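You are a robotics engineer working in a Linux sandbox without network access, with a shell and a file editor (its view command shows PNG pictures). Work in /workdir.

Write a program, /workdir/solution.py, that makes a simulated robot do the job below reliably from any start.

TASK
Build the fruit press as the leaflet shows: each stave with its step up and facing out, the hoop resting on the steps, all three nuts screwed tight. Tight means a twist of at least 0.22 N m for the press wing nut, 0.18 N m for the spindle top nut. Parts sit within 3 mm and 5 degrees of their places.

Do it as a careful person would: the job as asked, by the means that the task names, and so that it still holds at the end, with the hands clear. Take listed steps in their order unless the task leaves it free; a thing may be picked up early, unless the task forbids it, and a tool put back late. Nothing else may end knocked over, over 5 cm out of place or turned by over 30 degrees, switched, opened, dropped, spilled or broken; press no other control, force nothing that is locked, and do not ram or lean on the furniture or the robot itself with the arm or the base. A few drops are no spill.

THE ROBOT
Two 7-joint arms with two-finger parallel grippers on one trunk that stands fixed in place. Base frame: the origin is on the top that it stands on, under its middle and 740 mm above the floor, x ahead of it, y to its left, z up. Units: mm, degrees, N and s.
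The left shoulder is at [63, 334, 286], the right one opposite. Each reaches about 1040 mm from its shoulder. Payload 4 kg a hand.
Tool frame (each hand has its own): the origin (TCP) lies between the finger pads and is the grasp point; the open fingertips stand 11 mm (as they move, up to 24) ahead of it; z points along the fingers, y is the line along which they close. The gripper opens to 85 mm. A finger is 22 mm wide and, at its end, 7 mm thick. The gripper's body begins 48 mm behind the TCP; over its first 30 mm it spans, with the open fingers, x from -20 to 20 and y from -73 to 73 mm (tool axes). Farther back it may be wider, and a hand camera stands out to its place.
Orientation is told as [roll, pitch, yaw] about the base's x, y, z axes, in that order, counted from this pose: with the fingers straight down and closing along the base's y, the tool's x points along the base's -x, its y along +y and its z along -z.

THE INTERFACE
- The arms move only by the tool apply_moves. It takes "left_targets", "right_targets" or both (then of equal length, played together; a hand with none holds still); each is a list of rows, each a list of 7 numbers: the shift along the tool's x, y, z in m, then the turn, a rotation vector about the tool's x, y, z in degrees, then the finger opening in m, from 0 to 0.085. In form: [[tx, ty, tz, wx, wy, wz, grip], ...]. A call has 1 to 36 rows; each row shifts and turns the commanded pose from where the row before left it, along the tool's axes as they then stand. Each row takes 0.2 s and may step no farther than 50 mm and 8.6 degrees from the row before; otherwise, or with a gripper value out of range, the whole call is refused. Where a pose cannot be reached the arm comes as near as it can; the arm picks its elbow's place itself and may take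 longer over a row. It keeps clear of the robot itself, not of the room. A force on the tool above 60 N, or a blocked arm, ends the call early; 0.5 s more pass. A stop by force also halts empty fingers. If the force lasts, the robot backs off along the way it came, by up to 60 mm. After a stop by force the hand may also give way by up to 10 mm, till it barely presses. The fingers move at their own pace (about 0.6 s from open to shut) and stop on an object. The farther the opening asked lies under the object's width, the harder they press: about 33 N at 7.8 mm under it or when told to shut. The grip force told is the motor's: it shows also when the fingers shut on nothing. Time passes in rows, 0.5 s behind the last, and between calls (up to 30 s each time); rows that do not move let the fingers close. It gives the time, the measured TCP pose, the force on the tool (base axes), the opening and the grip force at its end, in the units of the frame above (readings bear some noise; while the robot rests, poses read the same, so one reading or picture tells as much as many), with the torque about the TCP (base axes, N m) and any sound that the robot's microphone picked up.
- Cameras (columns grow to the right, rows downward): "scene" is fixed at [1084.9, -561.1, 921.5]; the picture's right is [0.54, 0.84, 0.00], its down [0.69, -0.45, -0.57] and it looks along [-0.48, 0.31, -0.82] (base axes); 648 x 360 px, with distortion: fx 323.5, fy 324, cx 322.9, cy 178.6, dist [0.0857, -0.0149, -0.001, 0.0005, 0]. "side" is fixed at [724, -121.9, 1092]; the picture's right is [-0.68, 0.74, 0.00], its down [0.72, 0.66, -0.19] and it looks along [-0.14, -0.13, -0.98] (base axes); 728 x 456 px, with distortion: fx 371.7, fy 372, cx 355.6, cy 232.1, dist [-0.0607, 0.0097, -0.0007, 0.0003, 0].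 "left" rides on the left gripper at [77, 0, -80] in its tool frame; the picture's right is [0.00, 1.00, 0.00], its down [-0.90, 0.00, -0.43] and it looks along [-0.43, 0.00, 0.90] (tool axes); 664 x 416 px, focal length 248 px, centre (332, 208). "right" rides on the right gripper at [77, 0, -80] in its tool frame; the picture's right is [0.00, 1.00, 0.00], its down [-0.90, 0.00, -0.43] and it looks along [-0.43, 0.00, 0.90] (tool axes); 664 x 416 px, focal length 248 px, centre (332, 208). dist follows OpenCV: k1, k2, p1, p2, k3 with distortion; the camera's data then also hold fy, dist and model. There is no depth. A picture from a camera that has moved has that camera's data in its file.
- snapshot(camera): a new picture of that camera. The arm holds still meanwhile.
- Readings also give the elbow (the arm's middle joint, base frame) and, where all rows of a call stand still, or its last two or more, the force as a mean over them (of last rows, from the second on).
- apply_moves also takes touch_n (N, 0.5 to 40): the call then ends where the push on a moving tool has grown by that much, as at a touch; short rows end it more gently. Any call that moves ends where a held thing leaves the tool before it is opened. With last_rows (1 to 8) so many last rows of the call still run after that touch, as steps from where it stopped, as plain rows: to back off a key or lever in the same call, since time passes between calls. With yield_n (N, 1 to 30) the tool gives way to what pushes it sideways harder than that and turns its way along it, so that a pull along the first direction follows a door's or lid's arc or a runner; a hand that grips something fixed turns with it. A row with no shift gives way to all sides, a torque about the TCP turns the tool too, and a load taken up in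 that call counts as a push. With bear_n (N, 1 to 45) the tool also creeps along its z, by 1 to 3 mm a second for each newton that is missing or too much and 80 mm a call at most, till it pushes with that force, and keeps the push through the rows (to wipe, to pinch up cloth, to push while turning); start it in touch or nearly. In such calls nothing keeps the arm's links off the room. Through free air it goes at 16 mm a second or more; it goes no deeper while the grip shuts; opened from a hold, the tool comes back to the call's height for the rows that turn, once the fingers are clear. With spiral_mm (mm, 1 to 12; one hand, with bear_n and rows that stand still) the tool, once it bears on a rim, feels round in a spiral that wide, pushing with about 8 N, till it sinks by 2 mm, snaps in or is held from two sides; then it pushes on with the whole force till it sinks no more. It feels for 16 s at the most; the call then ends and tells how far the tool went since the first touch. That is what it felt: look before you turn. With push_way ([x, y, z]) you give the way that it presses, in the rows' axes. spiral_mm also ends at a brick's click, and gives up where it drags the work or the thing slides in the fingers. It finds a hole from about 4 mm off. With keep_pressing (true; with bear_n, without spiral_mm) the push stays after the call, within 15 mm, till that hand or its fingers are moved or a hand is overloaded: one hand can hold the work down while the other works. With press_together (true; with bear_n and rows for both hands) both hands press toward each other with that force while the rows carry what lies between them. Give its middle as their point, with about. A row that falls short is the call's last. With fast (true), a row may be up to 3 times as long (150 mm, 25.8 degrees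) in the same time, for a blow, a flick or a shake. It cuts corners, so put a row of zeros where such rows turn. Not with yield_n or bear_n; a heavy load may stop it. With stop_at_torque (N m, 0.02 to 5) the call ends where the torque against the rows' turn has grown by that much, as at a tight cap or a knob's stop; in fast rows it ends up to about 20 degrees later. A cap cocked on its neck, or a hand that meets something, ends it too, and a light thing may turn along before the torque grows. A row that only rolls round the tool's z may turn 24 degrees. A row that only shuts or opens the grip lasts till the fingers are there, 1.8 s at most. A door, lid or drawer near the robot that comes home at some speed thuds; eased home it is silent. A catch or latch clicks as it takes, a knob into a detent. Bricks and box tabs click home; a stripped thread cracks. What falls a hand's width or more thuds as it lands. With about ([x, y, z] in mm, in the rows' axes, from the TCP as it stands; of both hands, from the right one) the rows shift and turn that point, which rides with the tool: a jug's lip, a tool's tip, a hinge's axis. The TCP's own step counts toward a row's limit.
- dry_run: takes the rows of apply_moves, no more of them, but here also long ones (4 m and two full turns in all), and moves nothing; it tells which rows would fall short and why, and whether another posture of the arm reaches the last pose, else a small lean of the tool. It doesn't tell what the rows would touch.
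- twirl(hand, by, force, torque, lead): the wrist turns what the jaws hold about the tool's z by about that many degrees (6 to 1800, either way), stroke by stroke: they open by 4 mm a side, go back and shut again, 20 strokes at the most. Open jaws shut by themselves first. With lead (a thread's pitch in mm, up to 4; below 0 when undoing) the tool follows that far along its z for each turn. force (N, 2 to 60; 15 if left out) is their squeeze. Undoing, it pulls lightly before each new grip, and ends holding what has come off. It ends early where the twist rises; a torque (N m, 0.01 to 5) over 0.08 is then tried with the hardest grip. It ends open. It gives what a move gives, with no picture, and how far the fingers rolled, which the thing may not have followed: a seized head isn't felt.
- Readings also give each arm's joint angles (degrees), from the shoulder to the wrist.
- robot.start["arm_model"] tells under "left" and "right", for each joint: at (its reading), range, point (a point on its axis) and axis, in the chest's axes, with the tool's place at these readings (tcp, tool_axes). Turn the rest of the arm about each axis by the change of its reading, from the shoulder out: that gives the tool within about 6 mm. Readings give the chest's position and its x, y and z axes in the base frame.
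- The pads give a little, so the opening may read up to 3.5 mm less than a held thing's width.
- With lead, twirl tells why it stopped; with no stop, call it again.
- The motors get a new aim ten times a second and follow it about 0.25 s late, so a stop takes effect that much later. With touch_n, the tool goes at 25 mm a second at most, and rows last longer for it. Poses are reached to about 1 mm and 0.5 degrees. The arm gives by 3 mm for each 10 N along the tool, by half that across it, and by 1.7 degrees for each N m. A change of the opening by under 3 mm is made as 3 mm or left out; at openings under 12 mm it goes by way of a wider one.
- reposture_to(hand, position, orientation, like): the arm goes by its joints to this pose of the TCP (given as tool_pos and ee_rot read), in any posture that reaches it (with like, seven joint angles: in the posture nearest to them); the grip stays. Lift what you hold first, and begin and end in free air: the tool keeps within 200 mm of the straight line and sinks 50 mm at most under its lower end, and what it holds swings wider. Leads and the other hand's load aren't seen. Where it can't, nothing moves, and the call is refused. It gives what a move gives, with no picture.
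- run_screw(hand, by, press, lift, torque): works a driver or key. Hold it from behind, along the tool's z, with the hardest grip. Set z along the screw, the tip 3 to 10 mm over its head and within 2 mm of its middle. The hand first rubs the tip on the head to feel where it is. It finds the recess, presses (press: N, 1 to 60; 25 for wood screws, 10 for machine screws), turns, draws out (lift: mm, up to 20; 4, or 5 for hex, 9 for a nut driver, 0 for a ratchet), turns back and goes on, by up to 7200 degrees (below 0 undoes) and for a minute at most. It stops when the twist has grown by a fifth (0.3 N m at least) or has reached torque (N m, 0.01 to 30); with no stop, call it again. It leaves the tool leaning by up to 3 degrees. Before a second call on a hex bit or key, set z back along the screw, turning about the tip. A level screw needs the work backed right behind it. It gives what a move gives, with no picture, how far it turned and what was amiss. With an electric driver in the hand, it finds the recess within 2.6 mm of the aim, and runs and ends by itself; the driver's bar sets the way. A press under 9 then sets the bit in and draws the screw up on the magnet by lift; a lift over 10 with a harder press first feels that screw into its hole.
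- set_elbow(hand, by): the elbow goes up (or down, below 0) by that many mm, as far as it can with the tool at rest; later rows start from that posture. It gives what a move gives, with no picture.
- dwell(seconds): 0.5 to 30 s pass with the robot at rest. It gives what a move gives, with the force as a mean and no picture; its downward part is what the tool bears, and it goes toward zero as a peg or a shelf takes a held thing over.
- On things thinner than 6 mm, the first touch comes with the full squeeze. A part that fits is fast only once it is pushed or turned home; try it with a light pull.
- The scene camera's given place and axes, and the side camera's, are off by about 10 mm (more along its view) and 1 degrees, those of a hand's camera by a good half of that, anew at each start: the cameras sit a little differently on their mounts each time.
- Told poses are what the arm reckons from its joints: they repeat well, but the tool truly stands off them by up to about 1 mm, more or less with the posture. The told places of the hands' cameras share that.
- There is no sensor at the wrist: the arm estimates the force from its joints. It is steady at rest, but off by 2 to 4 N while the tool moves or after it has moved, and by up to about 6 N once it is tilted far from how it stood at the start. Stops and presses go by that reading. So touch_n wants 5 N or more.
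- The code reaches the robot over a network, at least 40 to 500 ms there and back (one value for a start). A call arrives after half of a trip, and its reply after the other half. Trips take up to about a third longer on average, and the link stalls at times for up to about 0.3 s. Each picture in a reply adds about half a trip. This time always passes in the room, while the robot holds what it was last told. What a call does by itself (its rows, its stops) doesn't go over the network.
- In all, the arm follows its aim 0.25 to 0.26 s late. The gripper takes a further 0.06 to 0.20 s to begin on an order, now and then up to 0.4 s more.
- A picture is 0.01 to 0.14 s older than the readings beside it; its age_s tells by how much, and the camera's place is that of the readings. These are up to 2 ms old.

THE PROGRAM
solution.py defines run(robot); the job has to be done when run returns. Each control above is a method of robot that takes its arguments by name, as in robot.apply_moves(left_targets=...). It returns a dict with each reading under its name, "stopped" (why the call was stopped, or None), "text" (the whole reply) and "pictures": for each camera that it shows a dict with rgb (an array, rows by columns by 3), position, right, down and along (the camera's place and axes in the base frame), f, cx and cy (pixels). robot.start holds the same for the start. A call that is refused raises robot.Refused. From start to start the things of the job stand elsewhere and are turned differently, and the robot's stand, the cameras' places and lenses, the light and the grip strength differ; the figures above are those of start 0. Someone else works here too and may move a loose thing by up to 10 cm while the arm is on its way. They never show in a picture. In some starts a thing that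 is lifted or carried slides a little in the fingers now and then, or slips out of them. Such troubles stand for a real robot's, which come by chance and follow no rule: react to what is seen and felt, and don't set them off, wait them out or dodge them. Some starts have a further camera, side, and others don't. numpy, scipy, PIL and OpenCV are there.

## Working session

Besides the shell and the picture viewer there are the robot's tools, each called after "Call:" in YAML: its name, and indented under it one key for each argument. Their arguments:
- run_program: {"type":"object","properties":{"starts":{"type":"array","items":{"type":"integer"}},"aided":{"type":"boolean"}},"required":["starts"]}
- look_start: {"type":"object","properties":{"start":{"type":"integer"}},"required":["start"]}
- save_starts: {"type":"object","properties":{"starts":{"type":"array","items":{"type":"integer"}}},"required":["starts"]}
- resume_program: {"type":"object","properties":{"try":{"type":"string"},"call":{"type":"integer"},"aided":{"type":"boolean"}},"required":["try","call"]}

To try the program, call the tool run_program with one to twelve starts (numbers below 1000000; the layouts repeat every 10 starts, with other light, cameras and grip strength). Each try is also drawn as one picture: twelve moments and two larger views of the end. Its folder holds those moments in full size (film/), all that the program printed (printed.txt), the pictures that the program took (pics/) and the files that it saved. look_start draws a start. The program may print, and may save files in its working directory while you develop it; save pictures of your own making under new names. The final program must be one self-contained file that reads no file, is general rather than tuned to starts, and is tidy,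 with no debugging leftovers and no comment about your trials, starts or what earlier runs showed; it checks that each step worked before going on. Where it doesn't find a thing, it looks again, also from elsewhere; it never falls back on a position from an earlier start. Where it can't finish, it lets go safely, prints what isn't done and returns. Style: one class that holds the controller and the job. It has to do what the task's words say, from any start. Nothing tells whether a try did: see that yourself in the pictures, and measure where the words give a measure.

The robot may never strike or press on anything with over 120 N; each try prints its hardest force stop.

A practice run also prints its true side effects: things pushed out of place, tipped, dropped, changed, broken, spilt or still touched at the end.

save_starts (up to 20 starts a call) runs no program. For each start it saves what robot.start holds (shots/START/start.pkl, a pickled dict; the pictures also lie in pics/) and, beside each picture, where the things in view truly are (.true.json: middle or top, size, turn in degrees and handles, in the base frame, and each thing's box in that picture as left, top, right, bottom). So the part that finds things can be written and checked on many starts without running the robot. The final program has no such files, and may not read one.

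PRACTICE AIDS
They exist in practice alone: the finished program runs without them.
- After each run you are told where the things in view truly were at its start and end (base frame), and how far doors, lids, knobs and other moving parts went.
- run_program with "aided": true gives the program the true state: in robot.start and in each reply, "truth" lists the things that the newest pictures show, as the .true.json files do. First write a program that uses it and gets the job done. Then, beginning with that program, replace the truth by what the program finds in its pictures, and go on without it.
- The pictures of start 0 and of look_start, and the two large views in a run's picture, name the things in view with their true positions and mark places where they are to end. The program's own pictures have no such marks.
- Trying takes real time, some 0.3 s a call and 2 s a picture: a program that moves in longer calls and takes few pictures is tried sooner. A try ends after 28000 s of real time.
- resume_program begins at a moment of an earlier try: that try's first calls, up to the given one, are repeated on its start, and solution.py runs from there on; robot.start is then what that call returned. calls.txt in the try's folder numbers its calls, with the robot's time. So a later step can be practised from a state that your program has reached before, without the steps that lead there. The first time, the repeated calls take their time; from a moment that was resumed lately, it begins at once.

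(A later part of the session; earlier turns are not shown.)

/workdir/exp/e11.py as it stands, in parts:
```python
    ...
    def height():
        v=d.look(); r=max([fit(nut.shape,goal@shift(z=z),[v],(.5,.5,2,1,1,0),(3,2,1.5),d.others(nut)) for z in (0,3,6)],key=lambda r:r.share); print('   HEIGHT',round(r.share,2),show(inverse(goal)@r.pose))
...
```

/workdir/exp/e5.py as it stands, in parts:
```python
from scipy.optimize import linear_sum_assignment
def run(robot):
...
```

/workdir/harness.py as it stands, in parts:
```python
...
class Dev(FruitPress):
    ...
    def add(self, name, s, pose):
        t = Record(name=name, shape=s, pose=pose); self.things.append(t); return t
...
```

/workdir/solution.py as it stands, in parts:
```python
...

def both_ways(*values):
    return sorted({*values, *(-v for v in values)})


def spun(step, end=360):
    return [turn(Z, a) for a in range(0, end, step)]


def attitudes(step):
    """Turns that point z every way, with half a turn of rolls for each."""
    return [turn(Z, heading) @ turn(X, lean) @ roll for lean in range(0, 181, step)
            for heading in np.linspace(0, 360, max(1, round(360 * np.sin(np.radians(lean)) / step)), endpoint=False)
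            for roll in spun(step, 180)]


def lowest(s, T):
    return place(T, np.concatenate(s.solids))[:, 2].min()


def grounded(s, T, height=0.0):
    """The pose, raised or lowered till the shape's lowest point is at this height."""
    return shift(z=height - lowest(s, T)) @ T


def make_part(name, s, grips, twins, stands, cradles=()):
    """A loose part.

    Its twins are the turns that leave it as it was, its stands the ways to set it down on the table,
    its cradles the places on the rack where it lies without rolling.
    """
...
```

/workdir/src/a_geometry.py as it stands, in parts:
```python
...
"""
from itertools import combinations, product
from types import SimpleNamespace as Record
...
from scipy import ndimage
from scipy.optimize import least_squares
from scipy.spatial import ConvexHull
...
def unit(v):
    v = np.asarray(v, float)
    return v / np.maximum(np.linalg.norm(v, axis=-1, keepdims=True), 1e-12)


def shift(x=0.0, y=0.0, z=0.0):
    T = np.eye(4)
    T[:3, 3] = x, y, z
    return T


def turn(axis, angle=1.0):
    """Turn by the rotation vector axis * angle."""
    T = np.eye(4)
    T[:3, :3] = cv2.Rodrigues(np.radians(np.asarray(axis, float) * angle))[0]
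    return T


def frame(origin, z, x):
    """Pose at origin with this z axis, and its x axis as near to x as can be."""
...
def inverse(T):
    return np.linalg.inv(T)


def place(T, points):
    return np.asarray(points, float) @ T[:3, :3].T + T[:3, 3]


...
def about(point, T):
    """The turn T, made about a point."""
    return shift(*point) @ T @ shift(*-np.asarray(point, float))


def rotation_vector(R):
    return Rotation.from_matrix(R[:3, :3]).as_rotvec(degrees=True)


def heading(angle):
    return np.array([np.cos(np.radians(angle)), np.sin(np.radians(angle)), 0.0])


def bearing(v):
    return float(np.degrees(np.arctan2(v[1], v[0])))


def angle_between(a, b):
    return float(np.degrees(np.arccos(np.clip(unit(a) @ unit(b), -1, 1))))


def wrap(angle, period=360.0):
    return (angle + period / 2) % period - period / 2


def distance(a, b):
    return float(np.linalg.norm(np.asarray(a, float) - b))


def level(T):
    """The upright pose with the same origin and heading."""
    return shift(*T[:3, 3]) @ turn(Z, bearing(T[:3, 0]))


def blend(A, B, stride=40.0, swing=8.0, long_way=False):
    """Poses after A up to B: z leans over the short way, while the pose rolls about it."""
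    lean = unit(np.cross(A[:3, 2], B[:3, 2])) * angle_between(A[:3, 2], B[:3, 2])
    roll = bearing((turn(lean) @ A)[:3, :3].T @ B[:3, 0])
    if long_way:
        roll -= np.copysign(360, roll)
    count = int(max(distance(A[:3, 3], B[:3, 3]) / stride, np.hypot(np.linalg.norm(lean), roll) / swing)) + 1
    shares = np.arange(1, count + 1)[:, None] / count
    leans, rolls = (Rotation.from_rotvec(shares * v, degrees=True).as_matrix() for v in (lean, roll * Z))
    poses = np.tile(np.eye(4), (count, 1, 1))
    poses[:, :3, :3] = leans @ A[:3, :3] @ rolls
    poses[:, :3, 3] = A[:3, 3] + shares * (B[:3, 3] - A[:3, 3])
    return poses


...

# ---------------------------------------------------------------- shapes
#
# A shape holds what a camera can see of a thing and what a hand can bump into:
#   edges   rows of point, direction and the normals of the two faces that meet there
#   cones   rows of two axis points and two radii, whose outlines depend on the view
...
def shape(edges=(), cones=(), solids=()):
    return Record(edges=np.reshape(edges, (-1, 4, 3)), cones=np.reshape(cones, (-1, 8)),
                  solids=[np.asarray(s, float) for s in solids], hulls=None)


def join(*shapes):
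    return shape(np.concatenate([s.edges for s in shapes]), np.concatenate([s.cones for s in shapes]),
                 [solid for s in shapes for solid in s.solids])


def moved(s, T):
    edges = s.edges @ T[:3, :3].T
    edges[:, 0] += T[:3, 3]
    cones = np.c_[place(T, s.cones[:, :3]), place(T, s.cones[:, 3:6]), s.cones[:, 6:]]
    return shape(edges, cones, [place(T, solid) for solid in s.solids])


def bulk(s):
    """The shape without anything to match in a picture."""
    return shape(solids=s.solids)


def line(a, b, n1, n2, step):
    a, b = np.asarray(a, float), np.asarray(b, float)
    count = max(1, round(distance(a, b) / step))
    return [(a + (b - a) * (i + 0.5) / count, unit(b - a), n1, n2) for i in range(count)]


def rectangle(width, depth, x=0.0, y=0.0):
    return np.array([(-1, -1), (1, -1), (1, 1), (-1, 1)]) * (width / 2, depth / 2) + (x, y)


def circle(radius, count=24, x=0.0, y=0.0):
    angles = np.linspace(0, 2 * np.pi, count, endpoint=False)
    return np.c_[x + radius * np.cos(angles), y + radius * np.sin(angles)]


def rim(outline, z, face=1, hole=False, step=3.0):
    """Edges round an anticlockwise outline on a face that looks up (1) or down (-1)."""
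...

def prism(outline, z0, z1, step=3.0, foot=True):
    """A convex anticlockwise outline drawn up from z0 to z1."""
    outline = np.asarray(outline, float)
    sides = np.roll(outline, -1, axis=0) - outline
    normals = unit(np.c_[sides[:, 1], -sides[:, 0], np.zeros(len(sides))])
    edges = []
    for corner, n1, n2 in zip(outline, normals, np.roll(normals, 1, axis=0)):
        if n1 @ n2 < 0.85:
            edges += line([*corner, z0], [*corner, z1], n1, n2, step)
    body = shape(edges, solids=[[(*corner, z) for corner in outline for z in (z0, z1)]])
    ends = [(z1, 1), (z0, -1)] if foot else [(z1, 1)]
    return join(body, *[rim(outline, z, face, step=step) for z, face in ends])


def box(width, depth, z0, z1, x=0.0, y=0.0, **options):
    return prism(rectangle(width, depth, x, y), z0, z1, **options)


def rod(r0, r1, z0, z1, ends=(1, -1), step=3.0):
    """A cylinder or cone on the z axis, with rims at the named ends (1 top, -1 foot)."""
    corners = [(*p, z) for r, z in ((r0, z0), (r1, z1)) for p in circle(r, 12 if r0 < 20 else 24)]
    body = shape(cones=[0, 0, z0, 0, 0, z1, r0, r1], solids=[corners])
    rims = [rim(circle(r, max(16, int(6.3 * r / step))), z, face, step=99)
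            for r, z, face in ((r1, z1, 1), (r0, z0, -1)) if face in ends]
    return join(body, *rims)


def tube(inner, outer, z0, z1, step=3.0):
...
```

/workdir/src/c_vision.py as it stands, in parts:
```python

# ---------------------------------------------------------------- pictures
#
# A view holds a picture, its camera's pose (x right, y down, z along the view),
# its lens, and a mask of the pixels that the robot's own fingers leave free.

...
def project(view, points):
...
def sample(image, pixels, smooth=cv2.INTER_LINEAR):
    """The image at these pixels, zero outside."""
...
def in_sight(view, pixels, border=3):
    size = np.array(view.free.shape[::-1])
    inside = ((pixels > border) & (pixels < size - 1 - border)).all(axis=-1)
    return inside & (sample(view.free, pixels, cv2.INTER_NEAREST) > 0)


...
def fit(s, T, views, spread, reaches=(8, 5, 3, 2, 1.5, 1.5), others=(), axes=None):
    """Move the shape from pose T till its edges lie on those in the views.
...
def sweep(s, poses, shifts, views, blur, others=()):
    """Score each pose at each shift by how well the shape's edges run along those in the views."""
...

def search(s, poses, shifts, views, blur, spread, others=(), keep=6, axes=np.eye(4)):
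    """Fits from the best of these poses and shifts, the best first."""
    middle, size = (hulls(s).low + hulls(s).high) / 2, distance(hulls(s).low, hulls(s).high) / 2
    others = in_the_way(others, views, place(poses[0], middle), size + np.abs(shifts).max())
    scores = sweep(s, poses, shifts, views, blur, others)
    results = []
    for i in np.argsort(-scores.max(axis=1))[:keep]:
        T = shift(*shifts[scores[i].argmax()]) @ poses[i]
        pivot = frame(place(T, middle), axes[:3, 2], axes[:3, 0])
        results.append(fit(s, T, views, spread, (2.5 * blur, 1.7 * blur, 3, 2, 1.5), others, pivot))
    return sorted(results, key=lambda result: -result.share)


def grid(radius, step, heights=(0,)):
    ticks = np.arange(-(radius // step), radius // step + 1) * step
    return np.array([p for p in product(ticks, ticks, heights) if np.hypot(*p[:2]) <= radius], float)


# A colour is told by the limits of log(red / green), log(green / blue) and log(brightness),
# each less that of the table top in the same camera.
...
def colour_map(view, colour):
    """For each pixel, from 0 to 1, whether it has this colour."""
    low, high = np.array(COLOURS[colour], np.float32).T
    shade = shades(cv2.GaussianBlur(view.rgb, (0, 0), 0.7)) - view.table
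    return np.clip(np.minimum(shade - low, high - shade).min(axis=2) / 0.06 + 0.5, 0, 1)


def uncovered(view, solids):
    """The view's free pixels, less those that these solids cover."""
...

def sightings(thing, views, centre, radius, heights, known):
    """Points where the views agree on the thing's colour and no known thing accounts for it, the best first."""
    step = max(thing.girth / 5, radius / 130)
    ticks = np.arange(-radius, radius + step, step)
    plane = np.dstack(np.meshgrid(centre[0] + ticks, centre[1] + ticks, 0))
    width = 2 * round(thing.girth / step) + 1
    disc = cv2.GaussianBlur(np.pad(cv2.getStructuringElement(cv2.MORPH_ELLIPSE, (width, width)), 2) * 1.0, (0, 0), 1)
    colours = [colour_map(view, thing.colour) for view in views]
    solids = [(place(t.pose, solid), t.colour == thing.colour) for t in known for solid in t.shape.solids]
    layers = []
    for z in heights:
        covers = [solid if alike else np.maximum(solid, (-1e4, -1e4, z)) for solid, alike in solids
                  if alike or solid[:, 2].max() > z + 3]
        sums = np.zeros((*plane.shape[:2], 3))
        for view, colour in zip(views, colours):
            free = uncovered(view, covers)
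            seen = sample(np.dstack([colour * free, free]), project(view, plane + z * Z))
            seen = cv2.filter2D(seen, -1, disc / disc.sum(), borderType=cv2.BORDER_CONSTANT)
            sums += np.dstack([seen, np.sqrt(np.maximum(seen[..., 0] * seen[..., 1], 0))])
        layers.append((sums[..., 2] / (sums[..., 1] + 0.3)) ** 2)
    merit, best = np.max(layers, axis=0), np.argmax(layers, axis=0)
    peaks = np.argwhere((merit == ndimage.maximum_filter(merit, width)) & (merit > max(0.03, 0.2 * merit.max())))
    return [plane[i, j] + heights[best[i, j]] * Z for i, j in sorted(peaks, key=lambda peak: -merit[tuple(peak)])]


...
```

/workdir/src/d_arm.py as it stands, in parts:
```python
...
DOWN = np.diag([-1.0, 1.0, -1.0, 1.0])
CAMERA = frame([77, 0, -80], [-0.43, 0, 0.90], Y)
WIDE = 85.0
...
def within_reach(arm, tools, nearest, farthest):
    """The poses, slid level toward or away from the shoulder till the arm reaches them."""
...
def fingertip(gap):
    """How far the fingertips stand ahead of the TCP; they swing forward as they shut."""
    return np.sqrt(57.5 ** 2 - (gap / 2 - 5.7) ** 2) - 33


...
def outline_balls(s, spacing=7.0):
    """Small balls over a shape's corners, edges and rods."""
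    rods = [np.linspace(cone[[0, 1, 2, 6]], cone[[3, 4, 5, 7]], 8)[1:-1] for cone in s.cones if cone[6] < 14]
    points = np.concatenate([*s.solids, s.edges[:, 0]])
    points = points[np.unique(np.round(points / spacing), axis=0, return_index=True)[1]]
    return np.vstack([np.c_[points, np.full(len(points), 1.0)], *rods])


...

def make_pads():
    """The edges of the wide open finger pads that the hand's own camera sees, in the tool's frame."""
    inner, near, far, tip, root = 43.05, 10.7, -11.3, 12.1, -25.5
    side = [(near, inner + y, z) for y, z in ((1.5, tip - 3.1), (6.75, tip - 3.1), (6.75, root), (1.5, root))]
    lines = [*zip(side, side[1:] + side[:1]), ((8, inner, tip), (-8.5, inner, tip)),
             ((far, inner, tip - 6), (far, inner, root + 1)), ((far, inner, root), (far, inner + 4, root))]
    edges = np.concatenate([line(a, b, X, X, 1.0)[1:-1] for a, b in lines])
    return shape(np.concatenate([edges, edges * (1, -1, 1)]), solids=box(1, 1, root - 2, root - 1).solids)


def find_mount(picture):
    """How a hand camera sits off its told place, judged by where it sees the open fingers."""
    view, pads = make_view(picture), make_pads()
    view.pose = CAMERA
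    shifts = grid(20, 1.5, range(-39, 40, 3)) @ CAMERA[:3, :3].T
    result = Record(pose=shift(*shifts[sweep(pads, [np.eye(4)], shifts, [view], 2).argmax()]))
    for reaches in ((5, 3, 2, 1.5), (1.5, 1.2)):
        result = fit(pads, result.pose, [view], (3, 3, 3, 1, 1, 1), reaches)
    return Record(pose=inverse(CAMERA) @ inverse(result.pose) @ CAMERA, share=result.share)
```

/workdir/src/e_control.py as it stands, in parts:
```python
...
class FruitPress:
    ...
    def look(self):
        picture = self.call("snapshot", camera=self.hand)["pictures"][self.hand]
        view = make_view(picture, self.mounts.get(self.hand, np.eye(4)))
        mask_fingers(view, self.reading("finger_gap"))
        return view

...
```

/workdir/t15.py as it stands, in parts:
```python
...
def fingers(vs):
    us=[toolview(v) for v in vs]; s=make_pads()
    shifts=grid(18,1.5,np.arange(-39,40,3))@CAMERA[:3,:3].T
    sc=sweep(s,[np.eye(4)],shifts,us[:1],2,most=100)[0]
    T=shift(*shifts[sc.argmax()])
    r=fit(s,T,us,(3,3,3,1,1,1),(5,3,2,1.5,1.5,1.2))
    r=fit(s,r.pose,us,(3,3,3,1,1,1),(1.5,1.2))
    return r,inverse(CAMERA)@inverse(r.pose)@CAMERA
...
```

View /workdir/v/a.png

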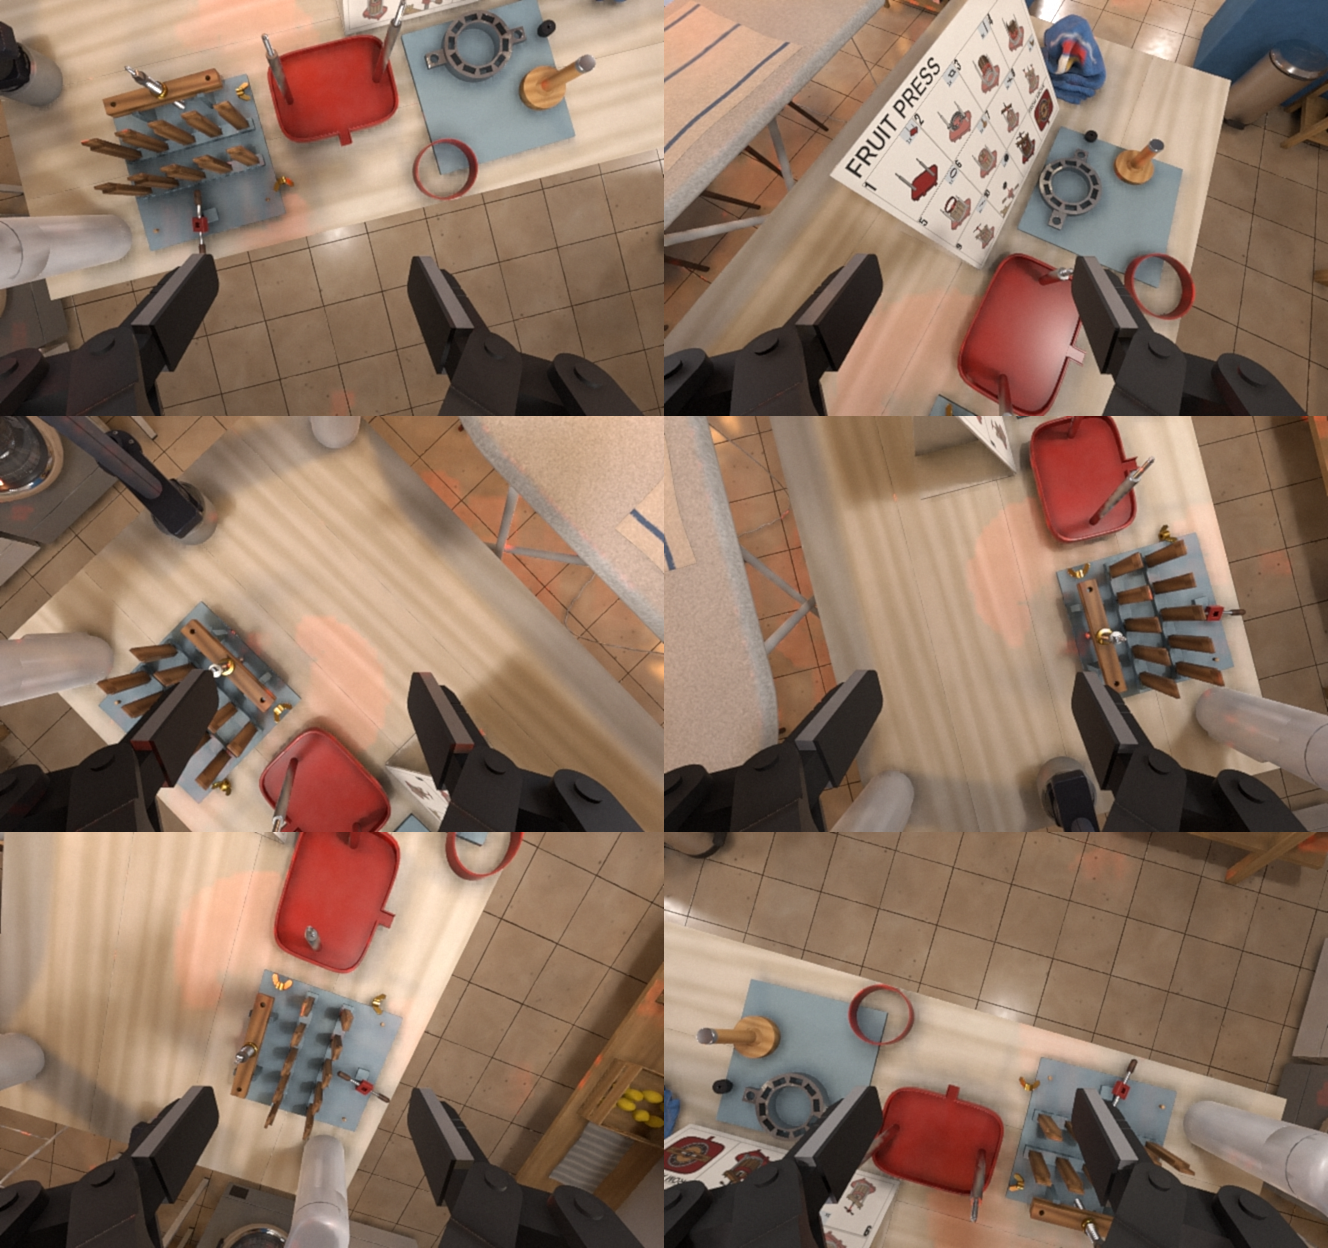

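```bash
cd /workdir && rm -rf src_old2 && cp -r src src_old2 && cp harness.py harness_old.py && cat > src/b_parts.py <<'E'


# ---------------------------------------------------------------- the shapes of the things
#
# Each part's frame has z up as it stands in the finished press, with the origin in its foot.
# The base's x runs from post to post and its spout points along -y.

MAT_TOP, BLOCK_TOP, RAIL_TOP, PAN_FLOOR = 8.0, 18.0, 20.0, 30.0
POST_X, POST_SHOULDER, POST_TOP = 82.0, 170.0, 203.0
RING_HEIGHT, SLOT_RADIUS = 17.0, 50.0
STAVE_HEIGHT, STAVE_STEP = 102.0, 88.0
HOOP_HEIGHT, BAR_HEIGHT = 26.0, 12.0
BEAM_HEIGHT, SQUARE_FOOT, SQUARE_TOP, SPINDLE_TOP = 16.0, 60.5, 71.0, 86.5
THREAD_PITCH = 1.25

# The ring's slots in the order of filling, those away from the spout first. A stave's step looks along its -y.
SLOTS = [turn(Z, angle + 90) @ shift(y=-SLOT_RADIUS) for angle in (18, 90, 162, 54, 126, 198, 270, 342, 234, 306)]
RACK_SLOTS = [shift(x, y, MAT_TOP) for x in range(-104, 105, 52) for y in (-35, 35)]
RACK_REST = shift(0, 107, 53.6)


def base_shape():
    def oval(a, b):
        points = circle(1, 72)
        return points * (a, b) / (np.abs(points) ** 5).sum(axis=1, keepdims=True) ** 0.2

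    outer, inner, top = oval(111.5, 82), oval(106.5, 77), 37.9
    edges = join(prism(outer, 22, top, step=5), rim(inner, top, hole=True, step=5)).edges
    at_spout = (np.abs(edges[:, 0, 0]) < 12) & (edges[:, 0, 1] < 0)
    walls = [[(*p, z) for p in (*outer[[i - 3, i]], *inner[[i - 3, i]]) for z in (0, top)] for i in range(0, 72, 3)]
    floor = [(*p, z) for p in inner[::3] for z in (0, PAN_FLOOR)]
    post = join(rod(7.9, 7.9, PAN_FLOOR, 167, ends=(1,)), rod(3.9, 3.9, 167, 199, ends=()),
                rod(3.9, 2, 199, POST_TOP, ends=()))
    return join(shape(edges[~at_spout], solids=[*walls, floor]), box(20, 22, 24, top - 2, y=-92.5),
                moved(post, shift(POST_X)), moved(post, shift(-POST_X)))


def ring_shape():
    slot = rim(rectangle(24, 12), RING_HEIGHT, hole=True)
    ear = join(box(37.3, 26, 0, 10, x=76.65), rim(circle(8.9, 20, POST_X), 10, hole=True))
    return join(tube(40, 63, 0, RING_HEIGHT), ear, moved(ear, turn(Z, 180)), *[moved(slot, T) for T in SLOTS])


def stave_shape():
    return join(bulk(box(21.2, 9.2, 0, 1.4)), box(24, 12, 1.4, STAVE_STEP), box(24, 6, STAVE_STEP, STAVE_HEIGHT, y=3))


def plunger_shape():
    return join(rod(39.4, 39.4, 0, 15.6), rod(12.3, 12.3, 15.6, 89, ends=()), rod(12.35, 12.35, 89, 92))


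def beam_shape():
    holes = [rim(circle(4.5, 16, x), BEAM_HEIGHT, hole=True) for x in (POST_X, -POST_X)]
    spindle = join(rod(8.1, 8.1, -42.5, 0, ends=(-1,)), rod(13.2, 13.2, BEAM_HEIGHT, 24.2),
                   rod(8.1, 8.1, 24.2, 55.3, ends=()), rod(9.5, 9.5, 55.3, SQUARE_FOOT, step=2),
                   box(10, 10, SQUARE_FOOT, SQUARE_TOP, step=2), rod(3.1, 3.1, SQUARE_TOP, 82.5, ends=()),
                   rod(3.1, 1.5, 82.5, SPINDLE_TOP, ends=()))
    return join(box(195.5, 28, 0, BEAM_HEIGHT), *holes, spindle)


def bar_shape():
    arm = join(rod(3, 3, 14, 39, ends=()), rod(5.85, 5.85, 39, 62, ends=(-1,)), rod(5.85, 3.35, 62, 65, ends=(1,)))
    holes = [rim(rectangle(11.2, 11.2), z, face, hole=True, step=2) for z, face in ((BAR_HEIGHT, 1), (0, -1))]
    return join(box(27.6, 27.6, 0, BAR_HEIGHT, step=2), *holes,
                *[moved(arm, shift(z=BAR_HEIGHT / 2) @ turn(Y, a)) for a in (90, -90)])


def bore(height):
    return join(*[rim(circle(3.8, 16), z, face, hole=True) for z, face in ((height, 1), (0, -1))])


def wing_nut_shape():
    outline = [(7.2, 3.3), (12.5, 4), (20.9, 15.3), (19.2, 20.8), (13.6, 21.7), (7.2, 11)]
    wing = moved(prism(outline, -1.85, 1.85, step=1.5), turn(X, 90))
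    return join(rod(8.8, 8.8, 0, 11, step=1.5), bore(11), wing, moved(wing, turn(Z, 180)))


def top_nut_shape():
    return join(rod(13.4, 13.4, 4.4, 16.6, step=1.5), rod(8, 8, 0, 4.4, ends=(-1,), step=1.5), bore(16.6))


def rack_shape():
    """The rack's frame lies on the table amid its ten slots."""
    rails = [box(248, 22, MAT_TOP, RAIL_TOP, y=y, step=6) for y in (35, -35)]
    pegs = [moved(rod(3.2, 3.2, MAT_TOP, 17, ends=(1,)), shift(x, -110)) for x in (110, -110)]
    rests = [box(12, 41, MAT_TOP, 58, x=x, y=107, step=6) for x in (58, -58)]
    return join(box(270, 280, 0, MAT_TOP, y=-5, step=6), *rails, *pegs, *rests, box(24, 24, MAT_TOP, BLOCK_TOP, y=-110))


def leaflet_shape():
    """A board that leans back toward +y on a wedge."""
    board = moved(box(442, 3, 0, 306, y=1.5, step=8), turn(X, -30))
    return join(board, shape(solids=[np.vstack([board.solids[0], board.solids[0] * (1, 1, 0)])]))


def stand_shape(arms):
    """The robot's camera mast and the pedestals of its arms."""
    pedestals = [moved(rod(50, 50, 0, arm.points[1, 2] + 50), shift(*arm.points[0, :2])) for arm in arms]
    return bulk(join(rod(46, 46, 0, 52), rod(32, 32, 52, 210), rod(22, 22, 210, 1100), *pedestals))
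E
python - <<'E'
import re
p='/workdir/src/a_geometry.py'; s=open(p).read()
s=s.replace("from itertools import combinations, product","from itertools import product")
s=s.replace("from scipy.optimize import least_squares","from scipy.optimize import linear_sum_assignment")
s=s.replace('''def line(a, b, n1, n2, step):''','''def cropped(s, centre, radius):
    """The shape with only those edges and outlines that lie near the centre."""
    edges, cones = (np.linalg.norm(points - centre, axis=1) < radius for points in (s.edges[:, 0], s.cones[:, 3:6]))
    return shape(s.edges[edges], s.cones[cones], s.solids)


def corners(s, T=np.eye(4)):
    return place(T, np.concatenate(s.solids))


def grounded(s, T, height=0.0):
    """The pose, raised or lowered till the shape's lowest point is at this height."""
    return shift(z=height - corners(s, T)[:, 2].min()) @ T


def line(a, b, n1, n2, step):''')
s=s.replace('''    corners = [(*p, z) for r, z in ((r0, z0), (r1, z1)) for p in circle(r, 12 if r0 < 20 else 24)]
    body = shape(cones=[0, 0, z0, 0, 0, z1, r0, r1], solids=[corners])''','''    solid = [(*p, z) for r, z in ((r0, z0), (r1, z1)) for p in circle(r, 12 if r0 < 20 else 24)]
    body = shape(cones=[0, 0, z0, 0, 0, z1, r0, r1], solids=[solid])''')
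s=s.replace('''def prism(outline, z0, z1, step=3.0, foot=True):''','''def prism(outline, z0, z1, step=3.0):''')
s=s.replace('''    ends = [(z1, 1), (z0, -1)] if foot else [(z1, 1)]
    return join(body, *[rim(outline, z, face, step=step) for z, face in ends])''','''    return join(body, rim(outline, z1, 1, step=step), rim(outline, z0, -1, step=step))''')
s=s.replace('''def box(width, depth, z0, z1, x=0.0, y=0.0, **options):
    return prism(rectangle(width, depth, x, y), z0, z1, **options)''','''def box(width, depth, z0, z1, x=0.0, y=0.0, step=3.0):
    return prism(rectangle(width, depth, x, y), z0, z1, step)''')
s=s.replace('''def wrap(angle, period=360.0):
    return (angle + period / 2) % period - period / 2


''','')
s=s.replace('''def level(T):
    """The upright pose with the same origin and heading."""
    return shift(*T[:3, 3]) @ turn(Z, bearing(T[:3, 0]))
''','''def swing(a, b):
    """The rotation vector that takes direction a to b."""
    return unit(np.cross(a, b)) * angle_between(a, b)


def lifted(T, height):
    return shift(z=height) @ T
''')
s=s.replace('''def blend(A, B, stride=40.0, swing=8.0, long_way=False):''','''def blend(A, B, stride=40.0, angle=8.0, long_way=False):''')
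s=s.replace('''    lean = unit(np.cross(A[:3, 2], B[:3, 2])) * angle_between(A[:3, 2], B[:3, 2])''','''    lean = swing(A[:3, 2], B[:3, 2])''')
s=s.replace("np.hypot(np.linalg.norm(lean), roll) / swing)","np.hypot(np.linalg.norm(lean), roll) / angle)")
s=s.replace('''    return shift(z=height - corners(s, T)[:, 2].min()) @ T''','''    return lifted(T, height - corners(s, T)[:, 2].min())''')
s=s.replace('''

# ---------------------------------------------------------------- shapes
''','''

def both_ways(*values):
    return sorted({*values, *(-v for v in values)})


def spun(step, end=360):
    return [turn(Z, a) for a in range(0, end, step)]


def attitudes(step, rolls):
    """Turns that point z every way, with each of these rolls about it."""
    return [turn(Z, slew) @ turn(X, lean) @ roll for lean in range(0, 181, step) for roll in rolls
            for slew in np.linspace(0, 360, max(1, round(360 * np.sin(np.radians(lean)) / step)), endpoint=False)]


def grid(radius, step, heights=(0,)):
    ticks = np.arange(-(radius // step), radius // step + 1) * step
    return np.array([p for p in product(ticks, ticks, heights) if np.hypot(*p[:2]) <= radius], float)


def outside(outline, points):
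    """How far the points lie outside the convex hull of the outline's points, seen from above."""
    sides = ConvexHull(outline[:, :2]).equations
    return (points[..., :2] @ sides[:, :2].T + sides[:, 2]).max(axis=-1)


# ---------------------------------------------------------------- shapes
''')
open(p,'w').write(s)

p='/workdir/src/c_vision.py'; s=open(p).read()
a=s.index('def grid(radius'); b=s.index('# A colour is told')
s=s[:a]+s[b:]
s=s[:s.index('def sightings(')]+'''def sightings(thing, views, area, heights, known):
    """Points in the area where the views agree on the thing's colour, which no known thing accounts for."""
    step = max(thing.girth / 5, np.ptp(area[:, :2], axis=0).max() / 260)
    plane = np.dstack(np.meshgrid(*[np.arange(v.min(), v.max(), step) for v in area.T[:2]], 0))
    width = 2 * round(thing.girth / step) + 1
    disc = cv2.GaussianBlur(np.pad(cv2.getStructuringElement(cv2.MORPH_ELLIPSE, (width, width)), 2) * 1.0, (0, 0), 1)
    colours = [colour_map(view, thing.colour) for view in views]
    solids = [(place(t.pose, solid), t.colour == thing.colour) for t in known for solid in t.shape.solids]
    layers = []
    for z in heights:
        covers = [solid if alike else np.maximum(solid, (-1e4, -1e4, z)) for solid, alike in solids
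                  if alike or solid[:, 2].max() > z + 3]
        sums = np.zeros((*plane.shape[:2], 3))
        for view, colour in zip(views, colours):
            free = uncovered(view, covers)
            seen = sample(np.dstack([colour * free, free]), project(view, plane + z * Z))
            seen = cv2.filter2D(seen, -1, disc / disc.sum(), borderType=cv2.BORDER_CONSTANT)
            sums += np.dstack([seen, np.sqrt(np.maximum(seen[..., 0] * seen[..., 1], 0))])
        agreed = (sums[..., 2] / (sums[..., 1] + 0.3)) ** 2
        layers.append(agreed - cv2.blur(agreed, (3 * width, 3 * width), borderType=cv2.BORDER_REPLICATE))
    merit, best = np.max(layers, axis=0) * (outside(area, plane) < 0), np.argmax(layers, axis=0)
    peaks = np.argwhere((merit == ndimage.maximum_filter(merit, width)) & (merit > max(0.02, 0.12 * merit.max())))
    return [plane[i, j] + heights[best[i, j]] * Z for i, j in sorted(peaks, key=lambda peak: -merit[tuple(peak)])]


def match(thing, s, point, turns, views, others):
    """The best fit of the thing's shape s, in one of these turns, with the middle of its colour near the point."""
    views = [view for view in views if in_sight(view, project(view, point + grid(thing.girth, thing.girth))).any()]
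    poses = [shift(*point) @ R @ shift(*-thing.middle) for R in turns]
    if not views:
        return Record(pose=poses[0], share=0.0, count=0)
    pixel = np.median([distance(view.pose[:3, 3], point) / view.focal[0] for view in views])
    doubt = 0.4 * thing.girth + 4 * pixel + 3
    blur = int(np.clip(round(max(doubt / 7, thing.radius / 20) / pixel), 2, 4))
    step = 1.6 * blur * pixel
    if thing.tumbles:
        shifts, spread = grid(doubt, step, both_ways(0, max(1.5 * step, 0.3 * thing.girth))), (4, 4, 4, 8, 8, 8)
    else:
        poses, shifts, spread = [lifted(T, -T[2, 3]) for T in poses], grid(doubt, step), (9, 9, 0, 0, 0, 4)
    best = search(s, poses, shifts, views, blur, spread, others)
    rivals = [fit(s, best.pose @ T, views, spread, (3, 2, 1.5), others, shift(*point)) for T in thing.lookalikes]
    return likeliest([best, *rivals])
'''
s=s.replace('''def search(s, poses, shifts, views, blur, spread, others=(), keep=6, axes=np.eye(4)):
    """Fits from the best of these poses and shifts, the best first."""''','''def likeliest(fits):
    return max(fits, key=lambda result: result.share)


def search(s, poses, shifts, views, blur, spread, others=(), keep=6, axes=np.eye(4)):
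    """The best fit from among the best of these poses and shifts."""''')
s=s.replace("    return sorted(results, key=lambda result: -result.share)\n","    return likeliest(results)\n")
s=s.replace('''

# ---------------------------------------------------------------- pictures''','''


# ---------------------------------------------------------------- pictures''') if not s.startswith('\n\n') else s
if not s.startswith('\n\n'): s='\n'+s
open(p,'w').write(s)

p='/workdir/src/d_arm.py'; s=open(p).read()
s=s[:s.index('def find_mount(')]+'''def find_mount(view):
    """How a hand camera sits off its told place, judged by where it sees the open fingers."""
    view, pads = Record(**{**vars(view), "pose": CAMERA, "free": np.ones_like(view.free), "slopes": {}}), pad_shape()
    shifts = grid(20, 1.5, range(-39, 40, 3)) @ CAMERA[:3, :3].T
    pose = shift(*shifts[sweep(pads, [np.eye(4)], shifts, [view], 2).argmax()])
    for reaches in ((5, 3, 2, 1.5), (1.5, 1.2)):
        pose = fit(pads, pose, [view], (3, 3, 3, 1, 1, 1), reaches).pose
    return inverse(CAMERA) @ inverse(pose) @ CAMERA


def middle_pose(poses):
    return shift(*np.median([T[:3, 3] for T in poses], axis=0)) @ turn(np.median([*map(rotation_vector, poses)], axis=0))


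def trim_mount(mount, views, scene):
    """The mount, turned about the finger pads till the views agree with the scene's shape."""
    pads, errors, weights = shift(z=-7), [], []
    for view in views:
        axes = view.told @ inverse(CAMERA) @ pads
        result = fit(scene, np.eye(4), [view], (0, 0, 0, 0.3, 0.3, 0.3), (3, 2, 1.5), axes=axes)
        errors.append(rotation_vector(inverse(axes) @ result.pose @ axes))
        weights.append(result.share * result.count + 1e-6)
    error = about(pads[:3, 3], turn(np.average(errors, axis=0, weights=weights)))
    return inverse(CAMERA) @ inverse(error) @ CAMERA @ mount


def overview_poses(arm, slew):
    """Tool poses from which the hand's camera sees the table from high above, the inmost two first."""
    side, poses = -np.sign(arm.points[1, 1]), []
    for azimuth, radius, roll, slant in ((55, 480, -70, 0), (55, 470, 80, 0), (25, 560, 0, 20), (-5, 430, 80, 0),
                                         (20, 400, 0, -15), (-5, 450, -70, 0)):
        out = heading(side * (azimuth + slew))
        eye = arm.points[1] * (1, 1, 0) + radius * out + 490 * Z
        poses.append(frame(eye, np.tan(np.radians(slant)) * out - Z, heading(bearing(out) + side * roll - 90)))
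    return within_reach(arm, np.array(poses) @ inverse(CAMERA), 300, 700)


def rest_pose(arm):
    azimuth = 35 * np.sign(arm.points[1, 1])
    return shift(*arm.points[1, :2], 400) @ turn(Z, azimuth) @ shift(400) @ turn(Z, 180) @ DOWN
'''
s=s.replace("def make_pads():","def pad_shape():")
s=s.replace("points = np.concatenate([*s.solids, s.edges[:, 0]])","points = np.vstack([corners(s), s.edges[:, 0]])")
open(p,'w').write(s)
E
cat > src/d_grips.py <<'E'


# ---------------------------------------------------------------- the things, and how to know, hold and fit them

LIFT = 30.0


def make_thing(name, s, colour=None, middle=(0, 0, 0), girth=0, rests=(), tumbles=(), lookalikes=()):
    """A thing on the table.

    Its colour shows within `girth` of the point `middle`. It mostly lies in one of the turns
    `rests`, and after a fall in any of `tumbles`; `lookalikes` are turns that change its looks but little.
    While it has a carrier, it rides along at the pose `berth` in the carrier's frame.
    """
    return Record(name=name, shape=s, colour=colour, middle=np.array(middle, float), girth=girth, rests=rests,
                  tumbles=tumbles, lookalikes=[about(middle, R) for R in lookalikes], pose=None, carrier=None,
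                  berth=None, radius=np.linalg.norm(corners(s)[:, :2], axis=1).max())


def make_part(thing, grips, twins, stands, seat, first_touch, lift, cradles=(), torque=0.0, rack=None, berth=None):
    """A thing that goes into the press, at the pose `seat` in the base's frame.

    It is brought `lift` above its seat and meets the press `first_touch` above it; a nut is tightened
    to `torque`. Its twins are the turns that leave it as it was, its stands the ways to set it down on
    the table, its cradles the places on the rack where it lies without rolling. Leads are poses
    where it may lie, and it is `sure` while its pose needs no closer look.
    """
    vars(thing).update(grips=grips, twins=np.array([about(thing.middle, R) for R in twins]), cradles=cradles,
                       stands=[grounded(thing.shape, T) for T in stands], seat=seat, first_touch=first_touch,
                       lift=lift, torque=torque, tight=not torque, carrier=rack, berth=berth, leads=[], sure=bool(rack))
    return thing


def pinches(centre, closing, approach, width, tilts, bites, slides=(0,), spare=7.0, steepest=180, cost=0.0):
    """Grips across `closing`, tilted about it, whose fingertips pass the centre by each bite.

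    A grip holds the tool's pose in the part's frame. Deep grips amid the pads cost least.
    Those tilted by no more than `steepest` are final: they will do for fitting the part.
    """
    grips = []
    for tilt, bite, slide, side in product(tilts, bites, slides, (1, -1)):
        z = turn(closing, tilt)[:3, :3] @ approach
        x = np.cross(side * closing, z)
        grips.append(Record(pose=frame(np.add(centre, (bite - fingertip(width)) * z + slide * x), z, x), width=width,
                            opening=min(width + 2 * spare, WIDE),
                            cost=cost + (max(bites) - bite) / (np.ptp(bites) + 2) * 2 + abs(slide) * 0.15,
                            final=abs(tilt) <= steepest and (steepest > 0 or slide == 0)))
    return grips


def combined(first, then):
    return [B @ A for A, B in product(first, then)]


def leans(axis, *angles):
    return [turn(axis, angle) for angle in angles]


def make_fixtures():
    return [make_thing("base", base_shape(), "red", (0, 0, 30), 90, spun(10), lookalikes=leans(Z, 180)),
            make_thing("rack", rack_shape(), "blue", (0, -5, MAT_TOP), 135, spun(8)),
            make_thing("mat", box(270, 270, 0, MAT_TOP, step=6), "blue", (0, 0, MAT_TOP), 135, spun(6, 90)),
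            make_thing("leaflet", leaflet_shape(), "white", (0, 76, 132), 150, spun(6))]


def make_ring():
    thing = make_thing("ring", ring_shape(), "iron", (0, 0, 12), 62, spun(9, 180), attitudes(20, spun(20, 180)),
                       spun(36, 180)[1:])
    grips = [grip for a in range(36, 145, 9) for grip in pinches(
        51.5 * heading(a) + 11 * Z, heading(a), -Z, 22, both_ways(0, 10, 18, 26, 34), (8, 6, 4, 2), spare=9)]
    return make_part(thing, grips, spun(180), spun(30, 180), shift(z=PAN_FLOOR), POST_TOP - PAN_FLOOR, 190)


def make_stave(rack, berth):
    lying = combined(combined(spun(90, 180), leans(X, 90)), spun(10, 180))
    thing = make_thing("stave", stave_shape(), "oak", (0, 0, 51), 22, spun(15, 180) + lying,
                       attitudes(15, spun(45, 180)), [turn(axis, 180) for axis in (X, Y, Z)])
    grips = pinches((0, 0, 80), Y, -Z, 12, both_ways(0, 8, 16, 24, 32), (22, 14, 7), both_ways(0, 4), spare=6)
    for closing, width in ((X, 24), (Y, 12)):
        grips += pinches((0, 0, 66), closing, -Z, width, both_ways(45, 60), (5, 2), both_ways(0, 7), 6, -1, 2)
    return make_part(thing, grips, spun(360), spun(30), None, RING_HEIGHT, 110, rack=rack, berth=berth)


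def make_hoop():
    thing = make_thing("hoop", tube(52, 55.8, 0, HOOP_HEIGHT), "red", (0, 0, HOOP_HEIGHT / 2), 60, spun(360),
                       attitudes(15, spun(360)))
    grips = pinches((53.5, 0, 22), X, -Z, 4, both_ways(0, 10, 20, 30, 40), (16, 10, 6, 3), steepest=20)
    return make_part(thing, grips, combined(spun(20), leans(X, 0, 180)), spun(360), shift(z=PAN_FLOOR + STAVE_STEP),
                     STAVE_HEIGHT - STAVE_STEP, 95)


def make_plunger():
    thing = make_thing("plunger", plunger_shape(), "oak", (0, 0, 15), 39, spun(360), attitudes(12, spun(360)))
    grips = (pinches((0, 0, 82), Y, -Z, 26, both_ways(0, 15, 30, 40, 50, 60), (14, 9), spare=6, steepest=15)
             + pinches((0, 0, 50), Y, -Z, 26, both_ways(45, 60, 75), (12, 7), steepest=-1, cost=2))
    return make_part(thing, grips, spun(20), spun(360), shift(z=PAN_FLOOR), STAVE_STEP + HOOP_HEIGHT, 185)


def make_beam(rack):
    thing = make_thing("beam", beam_shape(), "oak", (0, 0, 8), 40, combined(leans(X, 0, 90, -90), spun(6, 180)),
                       attitudes(20, spun(15, 180)))
    grips = [grip for closing in (X, Y)
             for grip in pinches((0, 0, 66), closing, -Z, 10, both_ways(0, 10, 20, 30), (4.5,), spare=10)]
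    grips += pinches((0, 0, 42), X, -Z, 16.2, both_ways(45, 60, 75), (9, 5), steepest=-1, cost=2)
    return make_part(thing, grips, spun(180), [], shift(z=POST_SHOULDER), 36, 55, [RACK_REST], 0, rack, RACK_REST)


def make_wing_nut(x):
    thing = make_thing("wing nut", wing_nut_shape(), "brass", (0, 0, 10), 16,
                       combined(leans(X, 90), spun(20)) + spun(20, 180), attitudes(20, spun(20, 180)))
    wing_tips = pinches((0, 0, 15.5), X, -Z, 42, range(-170, 181, 10), (9, 6, 4, 2.5), both_ways(0, 4, 7.5), steepest=0)
    hub_faces = pinches((0, 0, 5.5), Z, -Y, 11, range(-50, 51, 10), (-2, -3.6, -5), both_ways(0, 4, 7), 5, -1, 3)
    hub_sides = pinches((0, 0, 5.5), Y, -Z, 17.6, range(-150, 181, 30), (4, 1), spare=6, steepest=-1, cost=3)
    cradles = [shift(*slot[:2, 3], RAIL_TOP + 6.3) @ lean @ turn(Z, 90) @ shift(z=-5.5)
               for slot in RACK_SLOTS for lean in leans(Y, 90, -90)]
    return make_part(thing, wing_tips + hub_faces + hub_sides, spun(180),
                     combined(leans(X, *both_ways(0, 18, 90)), spun(30, 180)), shift(x, 0, POST_SHOULDER + BEAM_HEIGHT),
                     POST_TOP - POST_SHOULDER - BEAM_HEIGHT, 45, cradles, 0.35)


def make_bar():
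    thing = make_thing("bar", bar_shape(), "red", (0, 0, BAR_HEIGHT / 2), 15,
                       combined(combined(leans(X, 0, 90), leans(Y, 0, 14, -14)), spun(10, 180)),
                       combined(combined(leans(X, 0, 45, 90, 135), leans(Y, 0, 12, 24, 36, 48)), spun(10)))
    grips = (pinches((0, 0, 6), Y, -Z, 27.6, both_ways(0, 15, 30), (4, 2))
             + pinches((0, 9, 6), X, -Z, 27.6, (-30, -45, -60), (4, 2, 0), both_ways(0, 4, 7), 6, -1, 2))
    return make_part(thing, grips, combined(spun(180), leans(X, 0, 180)), spun(30, 180),
                     shift(z=POST_SHOULDER + SQUARE_FOOT), SPINDLE_TOP - SQUARE_FOOT, 45)


def make_top_nut():
    lying = combined(leans(X, 90), spun(20))
    thing = make_thing("top nut", top_nut_shape(), "black", (0, 0, 10.5), 13, spun(360) + lying,
                       attitudes(20, spun(360)), leans(X, 180))
    grips = pinches((0, 0, 10.5), Y, -Z, 27, range(-165, 181, 15), (5.5, 3.5, 2), both_ways(0, 4, 7), steepest=0)
    return make_part(thing, grips, spun(20), spun(360) + lying[::3], shift(z=POST_SHOULDER + SQUARE_FOOT + BAR_HEIGHT),
                     SPINDLE_TOP - SQUARE_FOOT - BAR_HEIGHT, 45, torque=0.3)


def middle_of(thing, pose=None):
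    return place(thing.pose if pose is None else pose, thing.middle)


def settled(part, pose):
    """The pose, made level and set on the surface beneath where it very nearly is so."""
    axis = max((*pose[:3, :3].T, *-pose[:3, :3].T), key=lambda axis: axis[2])
    if angle_between(axis, Z) < 2.5:
        pose = about(middle_of(part, pose), turn(swing(axis, Z))) @ pose
    foot = corners(part.shape, pose)[:, 2].min()
    surface = min((0, MAT_TOP, BLOCK_TOP, RAIL_TOP, PAN_FLOOR), key=lambda z: abs(z - foot))
    return lifted(pose, surface - foot) if foot < 0 or abs(surface - foot) < 2.5 else pose
E
head -c 300 src/c_vision.py; tail -n 5 src/b_parts.py | cut -c1-50
```

```text
# ---------------------------------------------------------------- pictures
#
# A view holds a picture, its camera's pose (x right, y down, z along the view),
# its lens, and a mask of the pixels that the robot's own fingers leave free.

def make_view(picture, mount=np.eye(4), table=None):
    rgb
def stand_shape(arms):
    """The robot's camera mast and the pedestals o
    pedestals = [moved(rod(50, 50, 0, arm.points[1
    return bulk(join(rod(46, 46, 0, 52), rod(32, 3
```

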